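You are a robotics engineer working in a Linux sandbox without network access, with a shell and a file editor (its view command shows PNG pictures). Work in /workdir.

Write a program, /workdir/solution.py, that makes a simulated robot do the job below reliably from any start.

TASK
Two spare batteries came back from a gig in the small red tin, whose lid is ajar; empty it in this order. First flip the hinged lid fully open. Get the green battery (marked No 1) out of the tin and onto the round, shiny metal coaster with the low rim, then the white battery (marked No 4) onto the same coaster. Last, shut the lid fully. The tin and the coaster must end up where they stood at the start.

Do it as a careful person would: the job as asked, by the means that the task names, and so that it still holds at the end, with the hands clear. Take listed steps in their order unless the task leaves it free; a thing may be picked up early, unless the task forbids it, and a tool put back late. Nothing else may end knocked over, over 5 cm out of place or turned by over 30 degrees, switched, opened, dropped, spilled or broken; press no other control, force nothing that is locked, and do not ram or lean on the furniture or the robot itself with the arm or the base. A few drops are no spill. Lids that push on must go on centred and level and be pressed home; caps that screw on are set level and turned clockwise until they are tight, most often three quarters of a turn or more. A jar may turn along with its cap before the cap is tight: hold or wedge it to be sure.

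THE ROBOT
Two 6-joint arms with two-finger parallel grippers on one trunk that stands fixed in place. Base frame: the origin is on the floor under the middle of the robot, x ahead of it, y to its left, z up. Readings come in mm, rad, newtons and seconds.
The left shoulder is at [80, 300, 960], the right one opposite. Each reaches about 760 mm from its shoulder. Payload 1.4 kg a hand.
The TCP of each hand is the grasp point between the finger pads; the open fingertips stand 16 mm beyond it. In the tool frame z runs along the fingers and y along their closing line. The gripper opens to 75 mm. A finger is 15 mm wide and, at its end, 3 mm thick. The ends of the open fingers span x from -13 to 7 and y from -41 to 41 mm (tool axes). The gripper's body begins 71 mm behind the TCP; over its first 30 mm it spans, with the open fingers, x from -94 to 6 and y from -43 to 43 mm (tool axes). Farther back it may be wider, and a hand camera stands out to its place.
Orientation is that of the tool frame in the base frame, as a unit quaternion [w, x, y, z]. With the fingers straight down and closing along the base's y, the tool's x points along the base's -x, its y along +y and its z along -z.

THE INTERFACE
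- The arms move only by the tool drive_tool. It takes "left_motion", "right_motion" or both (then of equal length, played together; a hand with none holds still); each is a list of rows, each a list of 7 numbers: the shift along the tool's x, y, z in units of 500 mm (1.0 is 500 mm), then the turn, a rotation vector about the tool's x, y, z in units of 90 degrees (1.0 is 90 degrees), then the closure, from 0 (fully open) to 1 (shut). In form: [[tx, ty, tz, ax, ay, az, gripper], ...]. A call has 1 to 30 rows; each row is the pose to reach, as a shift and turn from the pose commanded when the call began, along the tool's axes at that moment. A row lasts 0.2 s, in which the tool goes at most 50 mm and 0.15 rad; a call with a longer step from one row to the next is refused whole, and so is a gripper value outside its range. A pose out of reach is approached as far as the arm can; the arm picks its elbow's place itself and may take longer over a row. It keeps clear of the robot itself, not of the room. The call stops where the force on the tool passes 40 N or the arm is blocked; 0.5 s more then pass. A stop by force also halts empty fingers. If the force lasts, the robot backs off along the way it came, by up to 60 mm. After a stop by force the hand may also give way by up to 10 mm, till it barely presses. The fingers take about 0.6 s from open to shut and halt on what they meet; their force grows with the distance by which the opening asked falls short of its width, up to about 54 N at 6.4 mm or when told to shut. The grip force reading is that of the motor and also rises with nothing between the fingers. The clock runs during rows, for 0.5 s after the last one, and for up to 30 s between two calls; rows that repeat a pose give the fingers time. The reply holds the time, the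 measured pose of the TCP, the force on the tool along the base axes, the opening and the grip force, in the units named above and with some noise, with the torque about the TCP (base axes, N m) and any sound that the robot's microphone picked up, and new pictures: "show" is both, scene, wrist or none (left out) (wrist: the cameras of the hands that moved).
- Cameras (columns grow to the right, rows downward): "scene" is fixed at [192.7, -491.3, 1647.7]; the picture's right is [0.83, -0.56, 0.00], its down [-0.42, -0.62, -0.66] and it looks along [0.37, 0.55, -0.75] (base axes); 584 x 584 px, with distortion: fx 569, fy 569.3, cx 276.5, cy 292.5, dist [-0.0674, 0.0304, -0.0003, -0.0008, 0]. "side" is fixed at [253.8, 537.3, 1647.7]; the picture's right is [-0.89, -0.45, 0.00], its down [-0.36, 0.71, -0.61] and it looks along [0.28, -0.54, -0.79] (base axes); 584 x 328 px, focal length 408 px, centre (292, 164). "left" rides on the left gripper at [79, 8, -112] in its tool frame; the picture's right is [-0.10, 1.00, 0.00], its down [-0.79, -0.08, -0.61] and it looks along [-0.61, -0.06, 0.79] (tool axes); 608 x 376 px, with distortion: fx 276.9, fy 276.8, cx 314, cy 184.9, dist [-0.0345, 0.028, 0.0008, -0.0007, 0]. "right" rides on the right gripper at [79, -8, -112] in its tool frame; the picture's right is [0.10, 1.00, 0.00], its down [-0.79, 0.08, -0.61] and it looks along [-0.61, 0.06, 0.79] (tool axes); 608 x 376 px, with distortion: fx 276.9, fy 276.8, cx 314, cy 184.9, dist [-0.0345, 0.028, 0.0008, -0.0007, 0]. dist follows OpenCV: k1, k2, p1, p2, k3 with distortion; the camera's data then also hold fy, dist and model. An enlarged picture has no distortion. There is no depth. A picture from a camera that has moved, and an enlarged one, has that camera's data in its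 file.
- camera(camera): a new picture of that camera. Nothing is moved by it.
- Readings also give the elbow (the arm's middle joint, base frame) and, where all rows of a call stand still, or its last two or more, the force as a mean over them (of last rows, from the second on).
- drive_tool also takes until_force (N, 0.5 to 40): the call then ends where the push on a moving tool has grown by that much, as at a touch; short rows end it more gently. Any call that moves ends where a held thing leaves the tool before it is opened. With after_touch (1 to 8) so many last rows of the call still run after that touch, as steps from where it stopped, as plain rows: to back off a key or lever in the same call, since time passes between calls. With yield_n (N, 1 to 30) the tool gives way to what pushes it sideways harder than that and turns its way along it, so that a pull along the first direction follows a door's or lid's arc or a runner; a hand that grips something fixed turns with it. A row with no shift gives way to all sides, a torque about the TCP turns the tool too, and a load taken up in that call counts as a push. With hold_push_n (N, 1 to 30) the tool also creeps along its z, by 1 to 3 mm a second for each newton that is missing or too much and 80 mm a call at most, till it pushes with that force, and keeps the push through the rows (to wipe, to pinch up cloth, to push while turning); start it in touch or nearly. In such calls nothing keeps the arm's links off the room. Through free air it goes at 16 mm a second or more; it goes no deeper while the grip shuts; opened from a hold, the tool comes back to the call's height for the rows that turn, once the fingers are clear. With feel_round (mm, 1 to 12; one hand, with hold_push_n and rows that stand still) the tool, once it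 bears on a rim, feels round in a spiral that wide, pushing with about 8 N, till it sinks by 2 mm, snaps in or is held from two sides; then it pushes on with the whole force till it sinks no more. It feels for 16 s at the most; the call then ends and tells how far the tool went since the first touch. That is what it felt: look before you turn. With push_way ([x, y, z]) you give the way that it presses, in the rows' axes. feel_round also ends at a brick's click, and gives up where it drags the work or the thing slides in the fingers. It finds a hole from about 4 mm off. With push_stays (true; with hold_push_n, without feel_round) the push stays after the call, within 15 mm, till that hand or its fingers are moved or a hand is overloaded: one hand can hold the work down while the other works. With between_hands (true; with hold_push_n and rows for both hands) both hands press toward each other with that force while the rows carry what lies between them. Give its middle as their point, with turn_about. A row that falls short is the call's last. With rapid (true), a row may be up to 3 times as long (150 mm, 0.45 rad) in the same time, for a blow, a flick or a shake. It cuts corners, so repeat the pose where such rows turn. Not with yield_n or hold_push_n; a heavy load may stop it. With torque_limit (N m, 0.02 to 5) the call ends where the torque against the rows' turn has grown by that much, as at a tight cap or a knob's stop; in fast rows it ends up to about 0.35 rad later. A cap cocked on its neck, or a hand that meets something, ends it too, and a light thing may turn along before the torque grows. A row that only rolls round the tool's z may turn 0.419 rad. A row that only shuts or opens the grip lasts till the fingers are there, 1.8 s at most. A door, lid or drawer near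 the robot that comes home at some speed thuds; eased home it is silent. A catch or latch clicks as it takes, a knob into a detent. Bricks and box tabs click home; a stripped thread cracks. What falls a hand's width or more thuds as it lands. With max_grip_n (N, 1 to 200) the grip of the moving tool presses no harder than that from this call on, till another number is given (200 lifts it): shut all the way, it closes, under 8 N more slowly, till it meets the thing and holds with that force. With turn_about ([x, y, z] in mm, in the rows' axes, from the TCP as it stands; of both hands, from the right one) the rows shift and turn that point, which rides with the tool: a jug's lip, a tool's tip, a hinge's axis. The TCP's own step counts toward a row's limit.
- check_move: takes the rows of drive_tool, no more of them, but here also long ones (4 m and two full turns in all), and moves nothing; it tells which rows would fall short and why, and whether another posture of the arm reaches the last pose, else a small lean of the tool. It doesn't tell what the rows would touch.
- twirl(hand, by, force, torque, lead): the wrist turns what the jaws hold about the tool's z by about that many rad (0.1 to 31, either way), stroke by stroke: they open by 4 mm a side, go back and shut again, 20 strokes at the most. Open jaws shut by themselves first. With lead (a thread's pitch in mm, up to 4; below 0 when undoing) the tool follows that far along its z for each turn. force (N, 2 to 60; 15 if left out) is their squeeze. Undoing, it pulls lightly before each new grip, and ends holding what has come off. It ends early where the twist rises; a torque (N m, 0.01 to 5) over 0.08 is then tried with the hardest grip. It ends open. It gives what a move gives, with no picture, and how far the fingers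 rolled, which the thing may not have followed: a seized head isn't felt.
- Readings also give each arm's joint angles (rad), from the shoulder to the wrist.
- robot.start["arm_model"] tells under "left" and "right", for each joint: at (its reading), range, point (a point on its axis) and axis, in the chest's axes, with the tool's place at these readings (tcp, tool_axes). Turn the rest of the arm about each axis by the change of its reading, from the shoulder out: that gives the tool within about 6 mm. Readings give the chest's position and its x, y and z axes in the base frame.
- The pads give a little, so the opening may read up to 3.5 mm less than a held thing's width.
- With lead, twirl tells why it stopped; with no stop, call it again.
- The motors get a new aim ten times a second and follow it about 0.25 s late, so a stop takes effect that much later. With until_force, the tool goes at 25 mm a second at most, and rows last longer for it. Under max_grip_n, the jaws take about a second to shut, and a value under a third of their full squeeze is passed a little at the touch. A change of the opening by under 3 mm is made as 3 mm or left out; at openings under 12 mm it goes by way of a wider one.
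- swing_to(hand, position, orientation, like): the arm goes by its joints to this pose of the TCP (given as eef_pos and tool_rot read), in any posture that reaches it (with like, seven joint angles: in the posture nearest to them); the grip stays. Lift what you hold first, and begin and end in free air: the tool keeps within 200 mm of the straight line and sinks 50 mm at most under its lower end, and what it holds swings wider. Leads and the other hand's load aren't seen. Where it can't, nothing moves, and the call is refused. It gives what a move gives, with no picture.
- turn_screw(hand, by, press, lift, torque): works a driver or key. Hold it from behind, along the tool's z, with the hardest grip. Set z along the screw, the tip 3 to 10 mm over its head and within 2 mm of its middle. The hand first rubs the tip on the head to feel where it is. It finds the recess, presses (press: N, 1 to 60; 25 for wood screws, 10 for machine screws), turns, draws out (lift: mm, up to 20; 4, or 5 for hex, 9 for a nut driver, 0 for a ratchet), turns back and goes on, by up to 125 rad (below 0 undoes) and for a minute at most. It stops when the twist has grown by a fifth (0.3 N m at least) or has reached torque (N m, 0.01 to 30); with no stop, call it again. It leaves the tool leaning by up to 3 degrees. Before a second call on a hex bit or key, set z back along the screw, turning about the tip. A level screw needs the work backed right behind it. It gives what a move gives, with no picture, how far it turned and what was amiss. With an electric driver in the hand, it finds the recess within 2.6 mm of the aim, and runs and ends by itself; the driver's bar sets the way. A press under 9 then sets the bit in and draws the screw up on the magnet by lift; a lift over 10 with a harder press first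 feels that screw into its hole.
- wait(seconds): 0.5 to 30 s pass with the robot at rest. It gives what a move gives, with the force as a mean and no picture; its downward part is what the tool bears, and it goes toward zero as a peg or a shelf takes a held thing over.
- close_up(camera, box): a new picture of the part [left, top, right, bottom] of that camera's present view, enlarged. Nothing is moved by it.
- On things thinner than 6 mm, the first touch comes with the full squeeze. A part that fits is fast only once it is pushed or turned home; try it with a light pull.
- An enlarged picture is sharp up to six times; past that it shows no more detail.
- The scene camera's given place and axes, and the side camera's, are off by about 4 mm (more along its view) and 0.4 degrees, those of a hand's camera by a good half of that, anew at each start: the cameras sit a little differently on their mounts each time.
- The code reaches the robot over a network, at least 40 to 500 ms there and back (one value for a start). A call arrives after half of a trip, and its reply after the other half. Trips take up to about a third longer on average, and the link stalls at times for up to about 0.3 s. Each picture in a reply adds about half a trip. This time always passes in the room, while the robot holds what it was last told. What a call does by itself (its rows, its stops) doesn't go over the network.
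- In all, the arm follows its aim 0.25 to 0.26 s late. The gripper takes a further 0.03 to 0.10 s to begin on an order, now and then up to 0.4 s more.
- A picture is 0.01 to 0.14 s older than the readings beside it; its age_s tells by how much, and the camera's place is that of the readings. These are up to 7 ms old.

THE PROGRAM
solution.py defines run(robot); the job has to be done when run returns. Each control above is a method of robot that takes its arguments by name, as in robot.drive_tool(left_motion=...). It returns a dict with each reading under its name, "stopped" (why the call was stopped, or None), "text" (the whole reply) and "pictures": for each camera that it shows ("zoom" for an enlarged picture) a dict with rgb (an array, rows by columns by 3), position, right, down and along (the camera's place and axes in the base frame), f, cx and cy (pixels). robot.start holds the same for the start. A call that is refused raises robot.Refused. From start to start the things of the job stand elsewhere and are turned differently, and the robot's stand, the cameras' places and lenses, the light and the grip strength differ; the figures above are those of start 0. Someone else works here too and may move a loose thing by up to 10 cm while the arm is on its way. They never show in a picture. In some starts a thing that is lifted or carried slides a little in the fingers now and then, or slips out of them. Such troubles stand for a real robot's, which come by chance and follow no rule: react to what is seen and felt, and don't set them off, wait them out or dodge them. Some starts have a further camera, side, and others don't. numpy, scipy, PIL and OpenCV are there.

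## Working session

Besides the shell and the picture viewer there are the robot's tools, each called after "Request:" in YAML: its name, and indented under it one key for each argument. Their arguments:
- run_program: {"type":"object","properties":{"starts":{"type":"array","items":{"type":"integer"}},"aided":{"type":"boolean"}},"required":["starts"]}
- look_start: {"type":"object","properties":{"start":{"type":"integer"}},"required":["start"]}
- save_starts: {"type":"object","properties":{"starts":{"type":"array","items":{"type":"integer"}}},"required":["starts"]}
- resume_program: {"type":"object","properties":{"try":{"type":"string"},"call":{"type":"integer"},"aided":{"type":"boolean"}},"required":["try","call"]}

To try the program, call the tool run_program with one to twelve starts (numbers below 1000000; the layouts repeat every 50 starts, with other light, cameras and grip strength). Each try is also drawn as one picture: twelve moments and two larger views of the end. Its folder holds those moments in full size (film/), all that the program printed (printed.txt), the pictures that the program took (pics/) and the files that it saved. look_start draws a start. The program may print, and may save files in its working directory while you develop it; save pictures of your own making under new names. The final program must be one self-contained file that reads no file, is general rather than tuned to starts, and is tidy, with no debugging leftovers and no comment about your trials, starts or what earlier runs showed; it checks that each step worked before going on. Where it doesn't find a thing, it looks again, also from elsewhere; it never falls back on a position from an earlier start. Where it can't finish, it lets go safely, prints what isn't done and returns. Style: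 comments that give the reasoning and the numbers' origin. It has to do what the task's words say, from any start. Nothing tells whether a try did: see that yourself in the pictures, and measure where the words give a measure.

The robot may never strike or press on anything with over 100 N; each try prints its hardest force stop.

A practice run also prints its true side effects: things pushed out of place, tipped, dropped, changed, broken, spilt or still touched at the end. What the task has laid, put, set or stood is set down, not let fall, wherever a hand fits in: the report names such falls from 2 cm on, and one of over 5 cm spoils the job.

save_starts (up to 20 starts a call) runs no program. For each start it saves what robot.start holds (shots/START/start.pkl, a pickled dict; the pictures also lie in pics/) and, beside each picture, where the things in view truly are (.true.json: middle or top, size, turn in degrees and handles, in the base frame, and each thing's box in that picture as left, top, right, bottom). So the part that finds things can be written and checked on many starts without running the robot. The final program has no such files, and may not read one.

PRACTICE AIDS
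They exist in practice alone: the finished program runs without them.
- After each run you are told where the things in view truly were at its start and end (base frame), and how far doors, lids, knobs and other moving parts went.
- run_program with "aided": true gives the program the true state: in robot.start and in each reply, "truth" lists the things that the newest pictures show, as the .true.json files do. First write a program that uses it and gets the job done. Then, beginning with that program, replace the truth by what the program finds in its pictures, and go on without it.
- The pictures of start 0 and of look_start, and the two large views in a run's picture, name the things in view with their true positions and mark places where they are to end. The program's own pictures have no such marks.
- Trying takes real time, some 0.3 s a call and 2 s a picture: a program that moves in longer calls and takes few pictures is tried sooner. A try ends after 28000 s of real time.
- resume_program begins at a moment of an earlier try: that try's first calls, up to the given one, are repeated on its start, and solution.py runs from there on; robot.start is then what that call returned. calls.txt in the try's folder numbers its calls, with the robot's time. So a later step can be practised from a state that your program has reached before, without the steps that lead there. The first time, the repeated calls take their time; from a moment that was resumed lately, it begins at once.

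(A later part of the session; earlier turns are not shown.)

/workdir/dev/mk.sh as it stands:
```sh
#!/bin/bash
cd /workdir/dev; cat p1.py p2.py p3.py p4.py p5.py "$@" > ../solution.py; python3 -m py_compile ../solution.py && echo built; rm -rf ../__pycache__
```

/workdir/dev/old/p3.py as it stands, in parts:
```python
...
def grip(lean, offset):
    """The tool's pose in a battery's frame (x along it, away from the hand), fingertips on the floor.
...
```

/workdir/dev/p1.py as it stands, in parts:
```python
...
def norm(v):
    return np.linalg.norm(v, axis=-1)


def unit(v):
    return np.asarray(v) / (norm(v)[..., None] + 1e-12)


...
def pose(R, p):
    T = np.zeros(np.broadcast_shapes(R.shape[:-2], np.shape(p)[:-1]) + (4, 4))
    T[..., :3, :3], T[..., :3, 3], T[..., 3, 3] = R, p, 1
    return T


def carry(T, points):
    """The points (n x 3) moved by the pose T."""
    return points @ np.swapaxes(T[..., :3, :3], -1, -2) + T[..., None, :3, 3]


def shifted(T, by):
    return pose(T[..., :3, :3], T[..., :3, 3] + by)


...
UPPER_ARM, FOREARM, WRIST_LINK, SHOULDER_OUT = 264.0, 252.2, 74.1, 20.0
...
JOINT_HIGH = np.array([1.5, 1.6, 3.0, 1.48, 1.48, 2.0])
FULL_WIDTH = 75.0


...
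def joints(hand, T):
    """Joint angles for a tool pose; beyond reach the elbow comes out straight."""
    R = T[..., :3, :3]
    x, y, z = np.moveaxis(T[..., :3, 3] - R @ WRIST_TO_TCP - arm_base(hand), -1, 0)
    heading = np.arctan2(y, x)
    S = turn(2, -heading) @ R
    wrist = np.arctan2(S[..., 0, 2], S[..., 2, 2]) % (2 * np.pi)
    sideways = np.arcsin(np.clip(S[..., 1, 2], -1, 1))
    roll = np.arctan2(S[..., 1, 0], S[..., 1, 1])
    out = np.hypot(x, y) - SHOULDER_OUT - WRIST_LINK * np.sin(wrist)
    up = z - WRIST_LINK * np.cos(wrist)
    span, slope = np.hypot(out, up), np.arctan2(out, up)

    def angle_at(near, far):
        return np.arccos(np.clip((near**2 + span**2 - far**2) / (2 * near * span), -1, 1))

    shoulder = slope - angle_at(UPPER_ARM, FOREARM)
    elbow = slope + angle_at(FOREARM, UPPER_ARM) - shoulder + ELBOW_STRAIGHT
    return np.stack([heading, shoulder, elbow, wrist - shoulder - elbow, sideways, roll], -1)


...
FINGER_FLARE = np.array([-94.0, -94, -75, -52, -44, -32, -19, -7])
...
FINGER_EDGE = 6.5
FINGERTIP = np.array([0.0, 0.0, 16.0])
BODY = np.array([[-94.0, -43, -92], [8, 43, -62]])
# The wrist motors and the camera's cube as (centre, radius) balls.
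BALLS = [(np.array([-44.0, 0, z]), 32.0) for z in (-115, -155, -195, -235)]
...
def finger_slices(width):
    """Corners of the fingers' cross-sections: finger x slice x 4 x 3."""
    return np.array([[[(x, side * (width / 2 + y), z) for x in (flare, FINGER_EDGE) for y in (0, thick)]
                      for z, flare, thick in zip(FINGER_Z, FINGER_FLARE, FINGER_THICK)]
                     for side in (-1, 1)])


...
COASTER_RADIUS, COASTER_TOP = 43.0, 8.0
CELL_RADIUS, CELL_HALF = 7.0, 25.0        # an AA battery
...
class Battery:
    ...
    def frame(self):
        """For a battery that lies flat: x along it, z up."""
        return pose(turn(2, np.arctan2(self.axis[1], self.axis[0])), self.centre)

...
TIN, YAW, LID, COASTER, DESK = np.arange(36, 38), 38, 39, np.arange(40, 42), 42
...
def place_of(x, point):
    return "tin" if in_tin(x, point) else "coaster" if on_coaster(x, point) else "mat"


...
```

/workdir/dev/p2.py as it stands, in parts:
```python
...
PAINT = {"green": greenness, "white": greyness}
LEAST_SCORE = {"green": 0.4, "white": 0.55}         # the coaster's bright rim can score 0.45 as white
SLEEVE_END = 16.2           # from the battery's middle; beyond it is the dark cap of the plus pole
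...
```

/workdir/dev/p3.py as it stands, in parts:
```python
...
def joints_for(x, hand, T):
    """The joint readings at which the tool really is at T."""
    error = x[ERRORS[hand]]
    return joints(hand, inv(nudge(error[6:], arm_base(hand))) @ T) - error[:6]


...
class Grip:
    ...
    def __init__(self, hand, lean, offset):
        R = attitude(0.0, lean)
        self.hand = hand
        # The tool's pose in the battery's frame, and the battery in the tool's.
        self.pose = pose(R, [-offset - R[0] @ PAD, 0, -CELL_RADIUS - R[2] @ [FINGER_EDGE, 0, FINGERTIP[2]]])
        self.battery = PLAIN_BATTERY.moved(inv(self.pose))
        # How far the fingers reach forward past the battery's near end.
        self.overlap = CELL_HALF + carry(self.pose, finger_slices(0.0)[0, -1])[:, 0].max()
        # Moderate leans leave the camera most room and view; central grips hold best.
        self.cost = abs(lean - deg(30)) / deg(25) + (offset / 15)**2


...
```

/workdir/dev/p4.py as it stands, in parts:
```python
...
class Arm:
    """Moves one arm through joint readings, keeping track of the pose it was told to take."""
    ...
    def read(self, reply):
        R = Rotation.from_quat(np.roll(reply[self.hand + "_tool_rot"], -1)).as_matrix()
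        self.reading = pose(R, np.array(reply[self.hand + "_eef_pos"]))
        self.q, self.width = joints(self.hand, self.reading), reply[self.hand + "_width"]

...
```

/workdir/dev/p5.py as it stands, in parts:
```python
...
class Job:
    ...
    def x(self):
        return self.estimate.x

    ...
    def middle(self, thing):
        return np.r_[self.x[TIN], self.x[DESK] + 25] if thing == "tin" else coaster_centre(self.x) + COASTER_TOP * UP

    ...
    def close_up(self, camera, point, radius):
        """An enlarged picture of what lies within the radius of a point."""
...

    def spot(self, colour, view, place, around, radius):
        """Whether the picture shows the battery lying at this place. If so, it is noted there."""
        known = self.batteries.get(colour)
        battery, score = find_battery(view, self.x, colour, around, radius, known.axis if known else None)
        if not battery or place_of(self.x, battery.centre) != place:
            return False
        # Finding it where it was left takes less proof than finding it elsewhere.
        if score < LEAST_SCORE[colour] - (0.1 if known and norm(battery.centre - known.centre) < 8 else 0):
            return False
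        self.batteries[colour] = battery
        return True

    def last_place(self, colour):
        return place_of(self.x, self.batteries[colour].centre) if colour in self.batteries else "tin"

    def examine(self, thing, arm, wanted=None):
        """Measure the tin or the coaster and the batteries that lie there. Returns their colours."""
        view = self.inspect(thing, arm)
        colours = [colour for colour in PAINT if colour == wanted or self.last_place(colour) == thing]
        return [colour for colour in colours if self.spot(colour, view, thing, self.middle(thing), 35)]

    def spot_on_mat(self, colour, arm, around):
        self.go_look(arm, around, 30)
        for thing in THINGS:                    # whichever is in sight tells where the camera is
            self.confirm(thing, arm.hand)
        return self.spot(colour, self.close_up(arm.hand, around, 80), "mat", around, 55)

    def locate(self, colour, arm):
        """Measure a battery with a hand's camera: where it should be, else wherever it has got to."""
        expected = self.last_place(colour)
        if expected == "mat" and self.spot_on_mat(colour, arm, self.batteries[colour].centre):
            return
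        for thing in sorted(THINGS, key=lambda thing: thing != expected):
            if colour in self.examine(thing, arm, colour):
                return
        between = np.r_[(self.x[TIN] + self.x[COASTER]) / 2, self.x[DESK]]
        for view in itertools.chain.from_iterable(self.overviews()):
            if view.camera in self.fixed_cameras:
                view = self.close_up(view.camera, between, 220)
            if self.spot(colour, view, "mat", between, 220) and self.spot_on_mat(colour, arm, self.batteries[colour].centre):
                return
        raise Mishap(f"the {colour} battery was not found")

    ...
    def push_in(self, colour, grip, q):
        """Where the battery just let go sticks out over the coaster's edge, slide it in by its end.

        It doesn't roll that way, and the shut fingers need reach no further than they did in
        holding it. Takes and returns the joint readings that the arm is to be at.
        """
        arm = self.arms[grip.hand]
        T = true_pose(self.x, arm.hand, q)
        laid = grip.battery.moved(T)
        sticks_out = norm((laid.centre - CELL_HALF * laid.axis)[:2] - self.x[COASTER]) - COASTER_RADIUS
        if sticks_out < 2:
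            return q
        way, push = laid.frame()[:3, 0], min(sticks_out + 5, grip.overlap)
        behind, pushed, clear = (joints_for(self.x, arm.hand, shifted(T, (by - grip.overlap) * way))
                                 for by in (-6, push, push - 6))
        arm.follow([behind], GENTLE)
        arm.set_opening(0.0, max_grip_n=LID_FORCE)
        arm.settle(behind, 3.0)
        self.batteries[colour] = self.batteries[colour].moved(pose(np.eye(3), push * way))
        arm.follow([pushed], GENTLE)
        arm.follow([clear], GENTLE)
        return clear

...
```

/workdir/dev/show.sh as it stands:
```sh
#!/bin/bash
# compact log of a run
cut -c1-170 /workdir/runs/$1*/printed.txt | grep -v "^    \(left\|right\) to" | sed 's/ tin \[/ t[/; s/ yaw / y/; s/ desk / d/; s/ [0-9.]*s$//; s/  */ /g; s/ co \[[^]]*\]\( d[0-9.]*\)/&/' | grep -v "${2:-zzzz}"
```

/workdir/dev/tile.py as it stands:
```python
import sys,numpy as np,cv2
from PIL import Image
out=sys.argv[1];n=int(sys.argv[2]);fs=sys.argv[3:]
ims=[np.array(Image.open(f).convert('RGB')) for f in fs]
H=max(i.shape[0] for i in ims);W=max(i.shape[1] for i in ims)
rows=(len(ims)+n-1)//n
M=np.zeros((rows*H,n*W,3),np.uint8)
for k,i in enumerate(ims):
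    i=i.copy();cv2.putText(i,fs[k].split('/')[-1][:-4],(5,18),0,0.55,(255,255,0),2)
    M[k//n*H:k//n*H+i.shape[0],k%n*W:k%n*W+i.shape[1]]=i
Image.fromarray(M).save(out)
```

```bash
cd /workdir/dev; cut -c1-170 ../runs/019_start48/printed.txt | sed 's/  */ /g' | awk '/^LAY.*twist -[345]/{n=32} n>0{print;n--}'
```

```text
LAY green cost 13.7 at [755.6 -24.4 951.6] yaw 55 twist -45 slope -3
 right to [734.9 -44.9 984.9] miss [ 1.1 -0.6 5.5] w 13.3 t 155.2 F [-5.4, -1.5, -1.4]
 [38] fit coaster right q 0.93 s 1.0 tin [620.1 98.7] yaw -39.9 lid 114.1 co [767.5 6.4] desk 935.7 0.0s
 right to [736.2 -46.5 985.8] miss [ 1.1 -1.8 0.3] w 13.3 t 157.0 F [-2.3, -0.7, -1.2]
 right to [736.2 -46.5 985.8] miss [ 1.2 -1.5 3.7] w 13.3 t 158.4 F [4.8, 2.0, 0.7]
 right to [736.2 -46.5 985.8] miss [ 1.2 -1.4 3.6] w 13.3 t 159.8 F [1.3, 1.0, -0.7]
 [39] fit coaster right q 0.90 s 0.5 tin [620.1 98.7] yaw -39.9 lid 114.1 co [767.5 6.4] desk 935.7 0.1s
 right to [736.6 -46.6 986.2] miss [ 1.7 -1.7 6. ] w 13.3 t 161.5 F [3.5, 2.1, -1.0]
 right to [736.6 -46.6 986.2] miss [ 0.6 0.2 -0.4] w 13.3 t 163.1 F [-3.8, -1.1, -1.4]
 right to [737. -46.4 952.3] miss [-0.1 0.7 -3.9] w 13.3 t 166.1 F [0.3, -0.3, 0.9]
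 open 16.3 -> 16.0 t 168.8
 [40] TRUE [[756.0, -24.0, 948.0], [767.0, 9.0, 937.0], [633.0, 89.0, 942.0]]
 [41] TRUE [[756.0, -24.0, 948.0], [767.0, 9.0, 937.0], [633.0, 89.0, 942.0]]
 right to [726.1 -62. 956.3] miss [ 0.7 -3.3 2.1] w 16.0 t 174.6 F [7.7, 3.8, -0.1]
 open 0.0 -> 0.0 t 176.2
 [42] TRUE [[757.0, -25.0, 948.0], [767.0, 9.0, 937.0], [633.0, 89.0, 942.0]]
 [43] TRUE [[757.0, -25.0, 948.0], [767.0, 9.0, 937.0], [633.0, 89.0, 942.0]]
 right to [726.1 -62. 956.3] miss [ 0.2 -0.1 2.3] w 0.0 t 177.9 F [3.0, 0.0, -2.6]
 right to [737. -46.4 956.3] miss [-0.4 1.5 -0.7] w 0.0 t 182.7 F [-9.0, -3.7, -1.1]
 right to [733.6 -51.3 956.3] miss [1. 0.9 5. ] w 0.0 t 185.6 F [8.3, 3.1, 0.3]
 right to [733.2 -51.5 986.2] miss [-1.1 -1.1 -1.5] w 0.0 t 188.2 F [8.2, 3.8, 0.6]
 right to [ 672.3 -53.2 1043.7] miss [-1.9 0.6 3.3] w 75.1 t 193.0 F [2.6, 0.4, -1.8]
 [44] fit coaster right q 0.99 s 1.2 tin [620.1 98.7] yaw -39.9 lid 114.1 co [766.3 7.4] desk 935.7 0.0s
 [45] green 0.49 coaster [764.8 -19.1 950.7] yaw 43 true [765. -17. 948.] 0.2s
Done: lay the green battery on the coaster
 right to [ 670.7 -51. 1043.8] miss [-0.7 1.4 1.9] w 75.1 t 195.2 F [3.0, 0.9, 0.7]
 [46] fit coaster right q 1.00 s 0.2 tin [620.1 98.7] yaw -39.9 lid 114.1 co [766.4 7.5] desk 935.7 0.1s
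 [47] green 0.50 coaster [764.9 -19.1 950.7] yaw 43 true [765. -17. 948.] 0.2s
 right to [ 545.1 79.6 1026. ] miss [-0.3 -2.1 1.4] w 75.1 t 198.7 F [-0.8, -2.4, -1.4]
 [48] fit tin right q 0.88 s 1.1 tin [620.1 98.7] yaw -39.9 lid 114.1 co [766.3 8.3] desk 935.5 0.1s
 [49] white 0.90 tin [632.1 88.3 944.5] yaw -0 true [633. 89. 942.] 0.3s
PLAN left 43/0 -> right 50/21 1.4s
LAY white cost 13.6 at [736.5 -3. 951.7] yaw 56 twist -45 slope -6
 right to [716.7 -22.3 984.9] miss [-0.1 -1.4 3.1] w 12.9 t 298.9 F [-2.8, -1.1, 0.1]
 [71] fit coaster right q 0.91 s 1.3 tin [619.4 98.8] yaw -40.1 lid 114.1 co [766.8 7.6] desk 935.4 0.1s
 right to [718. -25.3 985.6] miss [ 1.4 -0.1 8.9] w 12.9 t 301.0 F [6.1, 3.1, 0.5]
 right to [718. -25.3 985.6] miss [ 1.5 -0.2 7.8] w 12.9 t 302.6 F [-1.8, 0.1, -2.2]
 right to [718. -25.3 985.6] miss [2. 0. 5.3] w 12.9 t 304.3 F [15.6, 7.5, 0.0]
 [72] fit coaster right q 0.91 s 0.9 tin [619.4 98.8] yaw -40.1 lid 114.1 co [766.8 7.6] desk 935.5 0.1s
 right to [718. -25.2 987.2] miss [ 0.5 1.2 -2.3] w 12.9 t 306.2 F [-3.4, -1.7, -2.1]
 right to [718. -25.2 987.2] miss [ 1. -0.3 -0.3] w 12.9 t 308.2 F [1.7, 0.0, 2.1]
 right to [718.5 -25. 953.2] miss [-0. -0.3 -1.1] w 12.9 t 310.8 F [-3.7, -1.6, 1.9]
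 open 16.3 -> 16.0 t 313.1
 [73] TRUE [[765.0, -17.0, 948.0], [767.0, 9.0, 937.0], [741.0, -1.0, 948.0]]
 [74] TRUE [[765.0, -17.0, 948.0], [767.0, 9.0, 937.0], [741.0, -1.0, 948.0]]
 right to [707.5 -40.7 957.2] miss [ 0.7 -2.1 2.9] w 16.0 t 319.0 F [7.4, 4.0, 0.0]
 open 0.0 -> 0.0 t 320.4
 [75] TRUE [[765.0, -17.0, 948.0], [767.0, 9.0, 937.0], [740.0, -3.0, 948.0]]
 [76] TRUE [[765.0, -17.0, 948.0], [767.0, 9.0, 937.0], [740.0, -3.0, 948.0]]
 right to [707.5 -40.7 957.2] miss [-1.4 -0. -5.7] w 0.0 t 322.4 F [-3.8, -2.4, -1.4]
 right to [707.5 -40.7 957.2] miss [-0.6 -0.1 -2.9] w 0.0 t 323.9 F [4.0, 2.6, 1.0]
 right to [707.5 -40.7 957.2] miss [-0.6 -0. -2.8] w 0.0 t 325.4 F [4.8, 1.9, 1.2]
 right to [718.5 -25. 957.2] miss [-0.5 1.4 -1. ] w 0.0 t 329.2 F [-8.0, -5.3, 0.1]
 right to [715.1 -29.9 957.2] miss [1.1 0.8 5.7] w 0.0 t 332.0 F [8.4, 3.5, 0.5]
 right to [714.6 -30.1 987.1] miss [ 0. -0. 4.2] w 0.0 t 334.8 F [13.0, 7.2, 0.2]
 right to [ 672.1 -53.2 1044.9] miss [-0.6 0.2 1.1] w 75.1 t 339.2 F [-1.5, 0.1, -2.1]
 [77] fit coaster right q 0.97 s 0.9 tin [619.5 98.9] yaw -40.1 lid 114.1 co [766.7 7.7] desk 935.4 0.1s
 [78] green 0.59 coaster [765.5 -18.9 950.4] yaw 43 true [765. -17. 948.] 0.2s
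 [79] white 0.46 coaster [772.6 9.4 950.4] yaw 47 true [747. 4. 948.] 0.5s
 right to [ 671.6 -53.2 1043.6] miss [ 0. -0.7 -0.5] w 75.1 t 342.0 F [-1.2, -0.1, -2.3]
 [80] fit coaster right q 1.00 s 0.3 tin [619.5 98.9] yaw -40.1 lid 114.1 co [766.7 7.7] desk 935.4 0.1s
 [81] green 0.56 coaster [765.5 -18.9 950.4] yaw 43 true [765. -17. 948.] 0.2s
 [82] white 0.49 coaster [755.5 -7. 950.4] yaw 43 true [765. -17. 948.] 0.4s
 right to [ 545.5 77.9 1026.8] miss [ 0.4 -1.1 1.8] w 75.1 t 345.9 F [2.4, 2.7, 0.2]
```

```bash
cd /workdir/runs/019_start48; ../../dev/show.sh 019_start48 | sed -n '/\[77\]/,/\[97\]/p'; python3 ../../dev/tile.py /tmp/t.png 3 d73_* d75_* d79_* d82_* d94_* d103_* 2>&1 | tail -2
```

```text
 [77] fit coaster right q 0.97 s 0.9 t[619.5 98.9] y-40.1 lid 114.1 co [766.7 7.7] d935.4
 [78] green 0.59 coaster [765.5 -18.9 950.4] y43 true [765. -17. 948.]
 [79] white 0.46 coaster [772.6 9.4 950.4] y47 true [747. 4. 948.]
 [80] fit coaster right q 1.00 s 0.3 t[619.5 98.9] y-40.1 lid 114.1 co [766.7 7.7] d935.4
 [81] green 0.56 coaster [765.5 -18.9 950.4] y43 true [765. -17. 948.]
 [82] white 0.49 coaster [755.5 -7. 950.4] y43 true [765. -17. 948.]
 [83] fit tin right q 0.78 s 1.1 t[619.7 99.1] y-40.1 lid 114.1 co [766.4 7.1] d935.4
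 [84] white 0.21 mat [583.1 81.3 942.4] y138 true [747. 4. 948.]
 [85] white 0.79 coaster [748. -1.7 950.4] y44 true [747. 4. 948.]
 [86] white 0.67 coaster [747.1 1.2 950.4] y44 true [747. 4. 948.]
 [87] white 0.42 mat [673.6 60.5 942.4] y16 true [747. 4. 948.]
 [88] white 0.66 coaster [735.4 -0.6 950.4] y45 true [747. 4. 948.]
 [89] white 0.51 coaster [742.2 -2.8 950.4] y40 true [747. 4. 948.]
 [90] white 0.68 coaster [744.4 5.1 950.4] y40 true [747. 4. 948.]
 [91] white 0.55 coaster [744. 0.5 950.4] y43 true [747. 4. 948.]
Trying again: the white battery was not found
 [92] fit coaster right q 0.97 s 0.7 t[619.6 99.2] y-40.1 lid 114.1 co [766.5 6.9] d935.5
 [93] green 0.60 coaster [764.9 -19.8 950.5] y44 true [765. -17. 948.]
 [94] white 0.53 coaster [746.4 1.3 950.5] y42 true [747. 4. 948.]
 [95] fit coaster right q 1.00 s 0.1 t[619.6 99.2] y-40.1 lid 114.1 co [766.5 6.9] d935.5
 [96] green 0.63 coaster [764.5 -19.8 950.5] y43 true [765. -17. 948.]
 [97] white 0.59 coaster [746.3 1.4 950.5] y42 true [747. 4. 948.]
```

View /tmp/t.png

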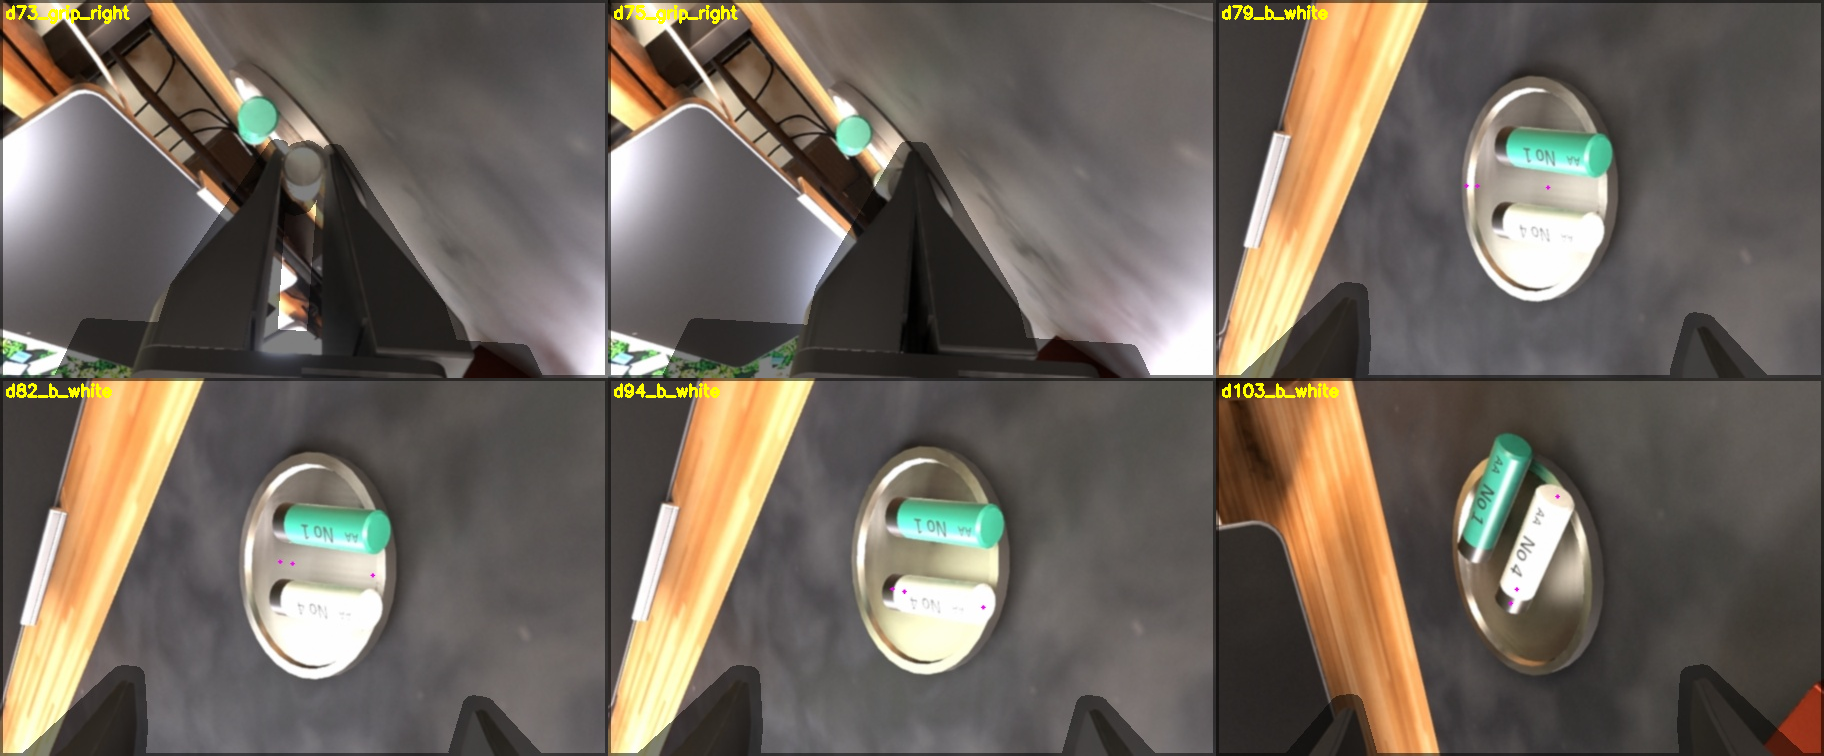

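```bash
cd /workdir/dev; python3 - <<'E'
def sub(f,a,b,n=1):
    s=open(f).read();assert s.count(a)==n,(f,a,s.count(a));open(f,'w').write(s.replace(a,b))
sub('p1.py','''FULL_WIDTH = 75.0
''','''LONGEST_SPAN = np.sqrt(UPPER_ARM**2 + FOREARM**2 + 2 * UPPER_ARM * FOREARM * np.cos(0.18))
FULL_WIDTH = 75.0
''')
sub('p1.py','"""Joint angles for a tool pose; beyond reach the elbow comes out straight."""','"""Joint angles for a tool pose. Beyond reach they fall short of it, with the elbow just past its limit."""')
sub('p1.py','span, slope = np.hypot(out, up), np.arctan2(out, up)','span, slope = np.minimum(np.hypot(out, up), LONGEST_SPAN), np.arctan2(out, up)')
sub('p1.py','''FINGERTIP = np.array([0.0, 0.0, 16.0])
''','''FINGERTIP = np.array([0.0, 0.0, 16.0])
NOSE = np.array([[FINGER_FLARE[-1], 0.0, 16.0]])     # the corner that leads when the shut fingers lean out
''')
sub('p3.py','carry(self.pose, finger_slices(0.0)[0, -1])[:, 0].max()','carry(self.pose, NOSE)[0, 0]')
sub('p2.py','''LEAST_SCORE = {"green": 0.4, "white": 0.55}         # the coaster's bright rim can score 0.45 as white''',
'''LEAST_SCORE = {"green": 0.42, "white": 0.6}         # the bright coaster itself can score 0.5 as white''')
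sub('p5.py','''        way, push = laid.frame()[:3, 0], min(sticks_out + 5, grip.overlap)
        behind, pushed, clear = (joints_for(self.x, arm.hand, shifted(T, (by - grip.overlap) * way))
                                 for by in (-6, push, push - 6))
''','''        way, push = laid.frame()[:3, 0], min(sticks_out + 5, grip.overlap + 4)
        touching = shifted(T, (end - carry(T, NOSE)[0]) * [1, 1, 0])
        behind, pushed, clear = (joints_for(self.x, arm.hand, shifted(touching, by * way)) for by in (-6, push, push - 8))
''')
sub('p5.py','''        sticks_out = norm((laid.centre - CELL_HALF * laid.axis)[:2] - self.x[COASTER]) - COASTER_RADIUS
''','''        end = laid.centre - CELL_HALF * laid.axis
        sticks_out = norm(end[:2] - self.x[COASTER]) - COASTER_RADIUS
''')
sub('p5.py','''        It doesn't roll that way, and the shut fingers need reach no further than they did in
        holding it.''','''        It doesn't roll that way, and the shut fingers need hardly reach further than they did in
        holding it.''')
sub('p5.py','''    def spot(self, colour, view, place, around, radius):
        """Whether the picture shows the battery lying at this place. If so, it is noted there."""''','''    def spot(self, colour, view, places, around, radius):
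        """Whether the picture shows the battery lying at one of these places. If so, it is noted there."""''')
sub('p5.py','place_of(self.x, battery.centre) != place:','place_of(self.x, battery.centre) not in places:')
sub('p5.py','(0.1 if known and','(0.14 if known and')
sub('p5.py','self.spot(colour, view, thing, self.middle(thing), 35)','self.spot(colour, view, [thing], self.middle(thing), 35)')
sub('p5.py','self.close_up(arm.hand, around, 80), "mat", around, 55)','self.close_up(arm.hand, around, 80), ["mat"], around, 55)')
sub('p5.py','''            if self.spot(colour, view, "mat", between, 220) and self.spot_on_mat(colour, arm, self.batteries[colour].centre):
                return
''','''            # On the coaster it needn't be measured closely, and its glare may well have hidden it from the hand.
            if self.spot(colour, view, ["mat", "coaster"], between, 220):
                if self.last_place(colour) == "coaster" or self.spot_on_mat(colour, arm, self.batteries[colour].centre):
                    return
''')
sub('p5.py','''"""Measure a battery with a hand's camera: where it should be, else wherever it has got to."""''','''"""Measure a battery: where it should be, else wherever it has got to."""''')
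E
grep -n "" ../runs/019_start48/calls.txt | sed -n 218,228p; cat > e6.py <<'E'

def run(robot):
    np.set_printoptions(suppress=True,precision=1,linewidth=200)
    arm=Arm(robot,'left');arm.closure=1.0
    def st(r=None):
        p=robot.close_up(camera='left',box=[180,120,450,330]);th=p['truth'];th=th['things'] if isinstance(th,dict) else th
        print([{a:b for a,b in k.items() if a not in('box','size','pivot','axis')} for k in th if 'tin lid' in k['name']],r and (r['left_eef_pos'],r['left_force'],r['t'],'thud' in r['text']))
    st(robot.start)
    way=arm.reading[:3,:3].T@unit([-0.12,-0.13,-1])
    for k in range(12):
        r=robot.drive_tool(left_motion=[[*(way*z/500),0,0,0,1] for z in(0.5,1,1.5)]);st(r)
E
cat p1.py p2.py p3.py p4.py e6.py > ../solution.py
```

```text
218:218 415.8 s drive_tool
219:219 421.4 s drive_tool
220:220 421.6 s close_up
221:221 427.6 s drive_tool
222:222 433.2 s drive_tool
223:223 435.8 s drive_tool
224:224 435.9 s close_up
225:225 439.9 s drive_tool
226:226 445.5 s drive_tool
227:227 446.9 s drive_tool
228:228 449.4 s drive_tool
```

Request:
resume_program:
  try: "019_start48"
  call: 227
  aided: true

```text
start 48: the program ran to its end; ended at 463 s after 25 calls; force stops 0; side effects: pick tin lid is still touched; picture: runs/020_start48/film.png
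truly, at the start (base frame, mm): pick tin lid middle [621.0, 101.0, 971.0], turned to 29.6 degrees (shut 0.0, open 115.0); rechargeable battery middle [608.0, 110.0, 942.0], turned -90.0 degrees; metal coaster middle [767.0, 9.0, 937.0], turned -101.0 degrees; rechargeable battery middle [633.0, 90.0, 942.0], turned -90.0 degrees; clear key middle [620.0, 369.0, 946.0], slid to -0.0 (shut 0.0, open 2.0); keypad full stop key middle [620.0, 388.0, 946.0], slid to -0.0 (shut 0.0, open 2.0); keypad zero key middle [620.0, 416.0, 946.0], slid to -0.0 (shut 0.0, open 2.0); keypad enter key middle [640.0, 369.0, 947.0], slid to -0.0 (shut 0.0, open 2.0); keypad three key middle [640.0, 388.0, 947.0], slid to -0.0 (shut 0.0, open 2.0); keypad equals key middle [661.0, 369.0, 948.0], slid to -0.0 (shut 0.0, open 2.0); keypad one key middle [640.0, 425.0, 947.0], slid to -0.0 (shut 0.0, open 2.0); keypad six key middle [661.0, 388.0, 948.0], slid to -0.0 (shut 0.0, open 2.0); mouse pad middle [685.0, -301.0, 934.0], turned -90.0 degrees; keypad four key middle [661.0, 425.0, 948.0], slid to -0.0 (shut 0.0, open 2.0); keypad plus key middle [682.0, 369.0, 950.0], slid to -0.0 (shut 0.0, open 2.0); pick tin middle [620.0, 100.0, 943.0], turned -40.0 degrees
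truly, at the end (base frame, mm): pick tin lid middle [618.0, 97.0, 954.0], turned to -0.0 degrees (shut 0.0, open 115.0); rechargeable battery middle [765.0, -17.0, 948.0], turned -49.0 degrees; metal coaster middle [767.0, 9.0, 937.0], turned -101.0 degrees; rechargeable battery middle [747.0, 4.0, 948.0], turned -46.0 degrees; pick tin middle [620.0, 100.0, 943.0], turned -40.0 degrees; desk mat middle [682.0, 113.0, 932.0], turned -90.0 degrees; clear key middle [620.0, 369.0, 946.0], slid to -0.0 (shut 0.0, open 2.0); keypad enter key middle [640.0, 369.0, 947.0], slid to -0.0 (shut 0.0, open 2.0); keypad equals key middle [661.0, 369.0, 948.0], slid to -0.0 (shut 0.0, open 2.0); keypad plus key middle [682.0, 369.0, 950.0], slid to -0.0 (shut 0.0, open 2.0); keypad full stop key middle [620.0, 388.0, 946.0], slid to -0.0 (shut 0.0, open 2.0); keypad three key middle [640.0, 388.0, 947.0], slid to -0.0 (shut 0.0, open 2.0); keypad minus key middle [703.0, 369.0, 951.0], slid to -0.0 (shut 0.0, open 2.0); keypad six key middle [661.0, 388.0, 948.0], slid to -0.0 (shut 0.0, open 2.0); calculator key middle [719.0, 369.0, 952.0], slid to -0.0 (shut 0.0, open 2.0); keypad nine key middle [682.0, 388.0, 950.0], slid to -0.0 (shut 0.0, open 2.0)
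truly, parts that move: pick tin lid turns from 0 (shut) to 115 (open) degrees: 29.6 at the start, -0 to 114.7 on the way, -0 at the end; clear key slides from 0 (shut) to 2 (open) mm: -0 at the start, -0 to -0 on the way, -0 at the end; keypad full stop key slides from 0 (shut) to 2 (open) mm: -0 at the start, -0 to -0 on the way, -0 at the end; keypad zero key slides from 0 (shut) to 2 (open) mm: -0 at the start, -0 to -0 on the way, -0 at the end; keypad enter key slides from 0 (shut) to 2 (open) mm: -0 at the start, -0 to -0 on the way, -0 at the end; keypad three key slides from 0 (shut) to 2 (open) mm: -0 at the start, -0 to -0 on the way, -0 at the end; keypad equals key slides from 0 (shut) to 2 (open) mm: -0 at the start, -0 to -0 on the way, -0 at the end; keypad one key slides from 0 (shut) to 2 (open) mm: -0 at the start, -0 to -0 on the way, -0 at the end
5], 446.9, False)
[{'name': 'pick tin lid', 'centre': [618.0, 97.0, 960.0], 'handles': [[598.0, 73.0, 965.0]], 'moves': 'turns', 'now': 9.5, 'shut_open': [0.0, 115.0]}] ([592.9, 112.2, 973.2], [5.6, -0.4, 0.7], 448.3, False)
[{'name': 'pick tin lid', 'centre': [618.0, 97.0, 959.0], 'handles': [[598.0, 73.0, 964.0]], 'moves': 'turns', 'now': 8.7, 'shut_open': [0.0, 115.0]}] ([592.9, 112.4, 972.3], [5.5, 0.1, -0.3], 449.7, False)
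[{'name': 'pick tin lid', 'centre': [618.0, 97.0, 959.0], 'handles': [[598.0, 73.0, 964.0]], 'moves': 'turns', 'now': 8.6, 'shut_open': [0.0, 115.0]}] ([592.9, 112.0, 972.3], [3.3, 0.5, 0.4], 451.1, False)
[{'name': 'pick tin lid', 'centre': [618.0, 97.0, 959.0], 'handles': [[598.0, 73.0, 963.0]], 'moves': 'turns', 'now': 8.0, 'shut_open': [0.0, 115.0]}] ([593.0, 111.9, 971.8], [4.9, -0.1, 1.0], 452.4, False)
[{'name': 'pick tin lid', 'centre': [618.0, 97.0, 957.0], 'handles': [[598.0, 73.0, 959.0]], 'moves': 'turns', 'now': 4.6, 'shut_open': [0.0, 115.0]}] ([592.3, 111.0, 969.0], [4.8, -0.4, 0.8], 453.8, False)
[{'name': 'pick tin lid', 'centre': [618.0, 97.0, 956.0], 'handles': [[598.0, 73.0, 958.0]], 'moves': 'turns', 'now': 3.9, 'shut_open': [0.0, 115.0]}] ([592.2, 111.2, 968.7], [4.6, 0.5, -0.2], 455.1, False)
[{'name': 'pick tin lid', 'centre': [618.0, 97.0, 956.0], 'handles': [[598.0, 73.0, 958.0]], 'moves': 'turns', 'now': 3.6, 'shut_open': [0.0, 115.0]}] ([592.3, 110.8, 968.4], [4.4, 0.7, 1.1], 456.5, False)
[{'name': 'pick tin lid', 'centre': [618.0, 97.0, 954.0], 'handles': [[597.0, 73.0, 954.0]], 'moves': 'turns', 'now': -0.0, 'shut_open': [0.0, 115.0]}] ([591.2, 111.1, 965.3], [5.4, -0.4, 0.9], 457.9, True)
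[{'name': 'pick tin lid', 'centre': [618.0, 97.0, 954.0], 'handles': [[597.0, 73.0, 954.0]], 'moves': 'turns', 'now': -0.0, 'shut_open': [0.0, 115.0]}] ([591.4, 111.0, 965.3], [3.2, 0.2, 0.8], 459.2, False)
[{'name': 'pick tin lid', 'centre': [618.0, 97.0, 954.0], 'handles': [[597.0, 73.0, 954.0]], 'moves': 'turns', 'now': -0.0, 'shut_open': [0.0, 115.0]}] ([591.5, 111.0, 965.2], [3.5, 1.3, 0.0], 460.6, False)
[{'name': 'pick tin lid', 'centre': [618.0, 97.0, 954.0], 'handles': [[598.0, 73.0, 954.0]], 'moves': 'turns', 'now': -0.0, 'shut_open': [0.0, 115.0]}] ([591.8, 110.7, 965.0], [3.6, 0.0, 0.1], 461.9, False)
[{'name': 'pick tin lid', 'centre': [618.0, 97.0, 954.0], 'handles': [[598.0, 73.0, 954.0]], 'moves': 'turns', 'now': -0.0, 'shut_open': [0.0, 115.0]}] ([592.2, 110.3, 965.0], [4.9, 0.3, 0.7], 463.3, False)
```

```bash
cd /workdir/dev; ./mk.sh dbg.py; cat > res.sh <<'E'
#!/bin/bash
# summary of runs
for d in /workdir/runs/$1*; do echo "== $(basename $d)"; cut -c1-150 $d/printed.txt | grep "^LAY\|^PICK\|Trying\|Stopped\|Not done\|TEXT\|NO PLAN\|Trace\|Error" | sed 's/  */ /g' | grep -v "heard: thud"; done
E
chmod +x res.sh
```

```text
built
```

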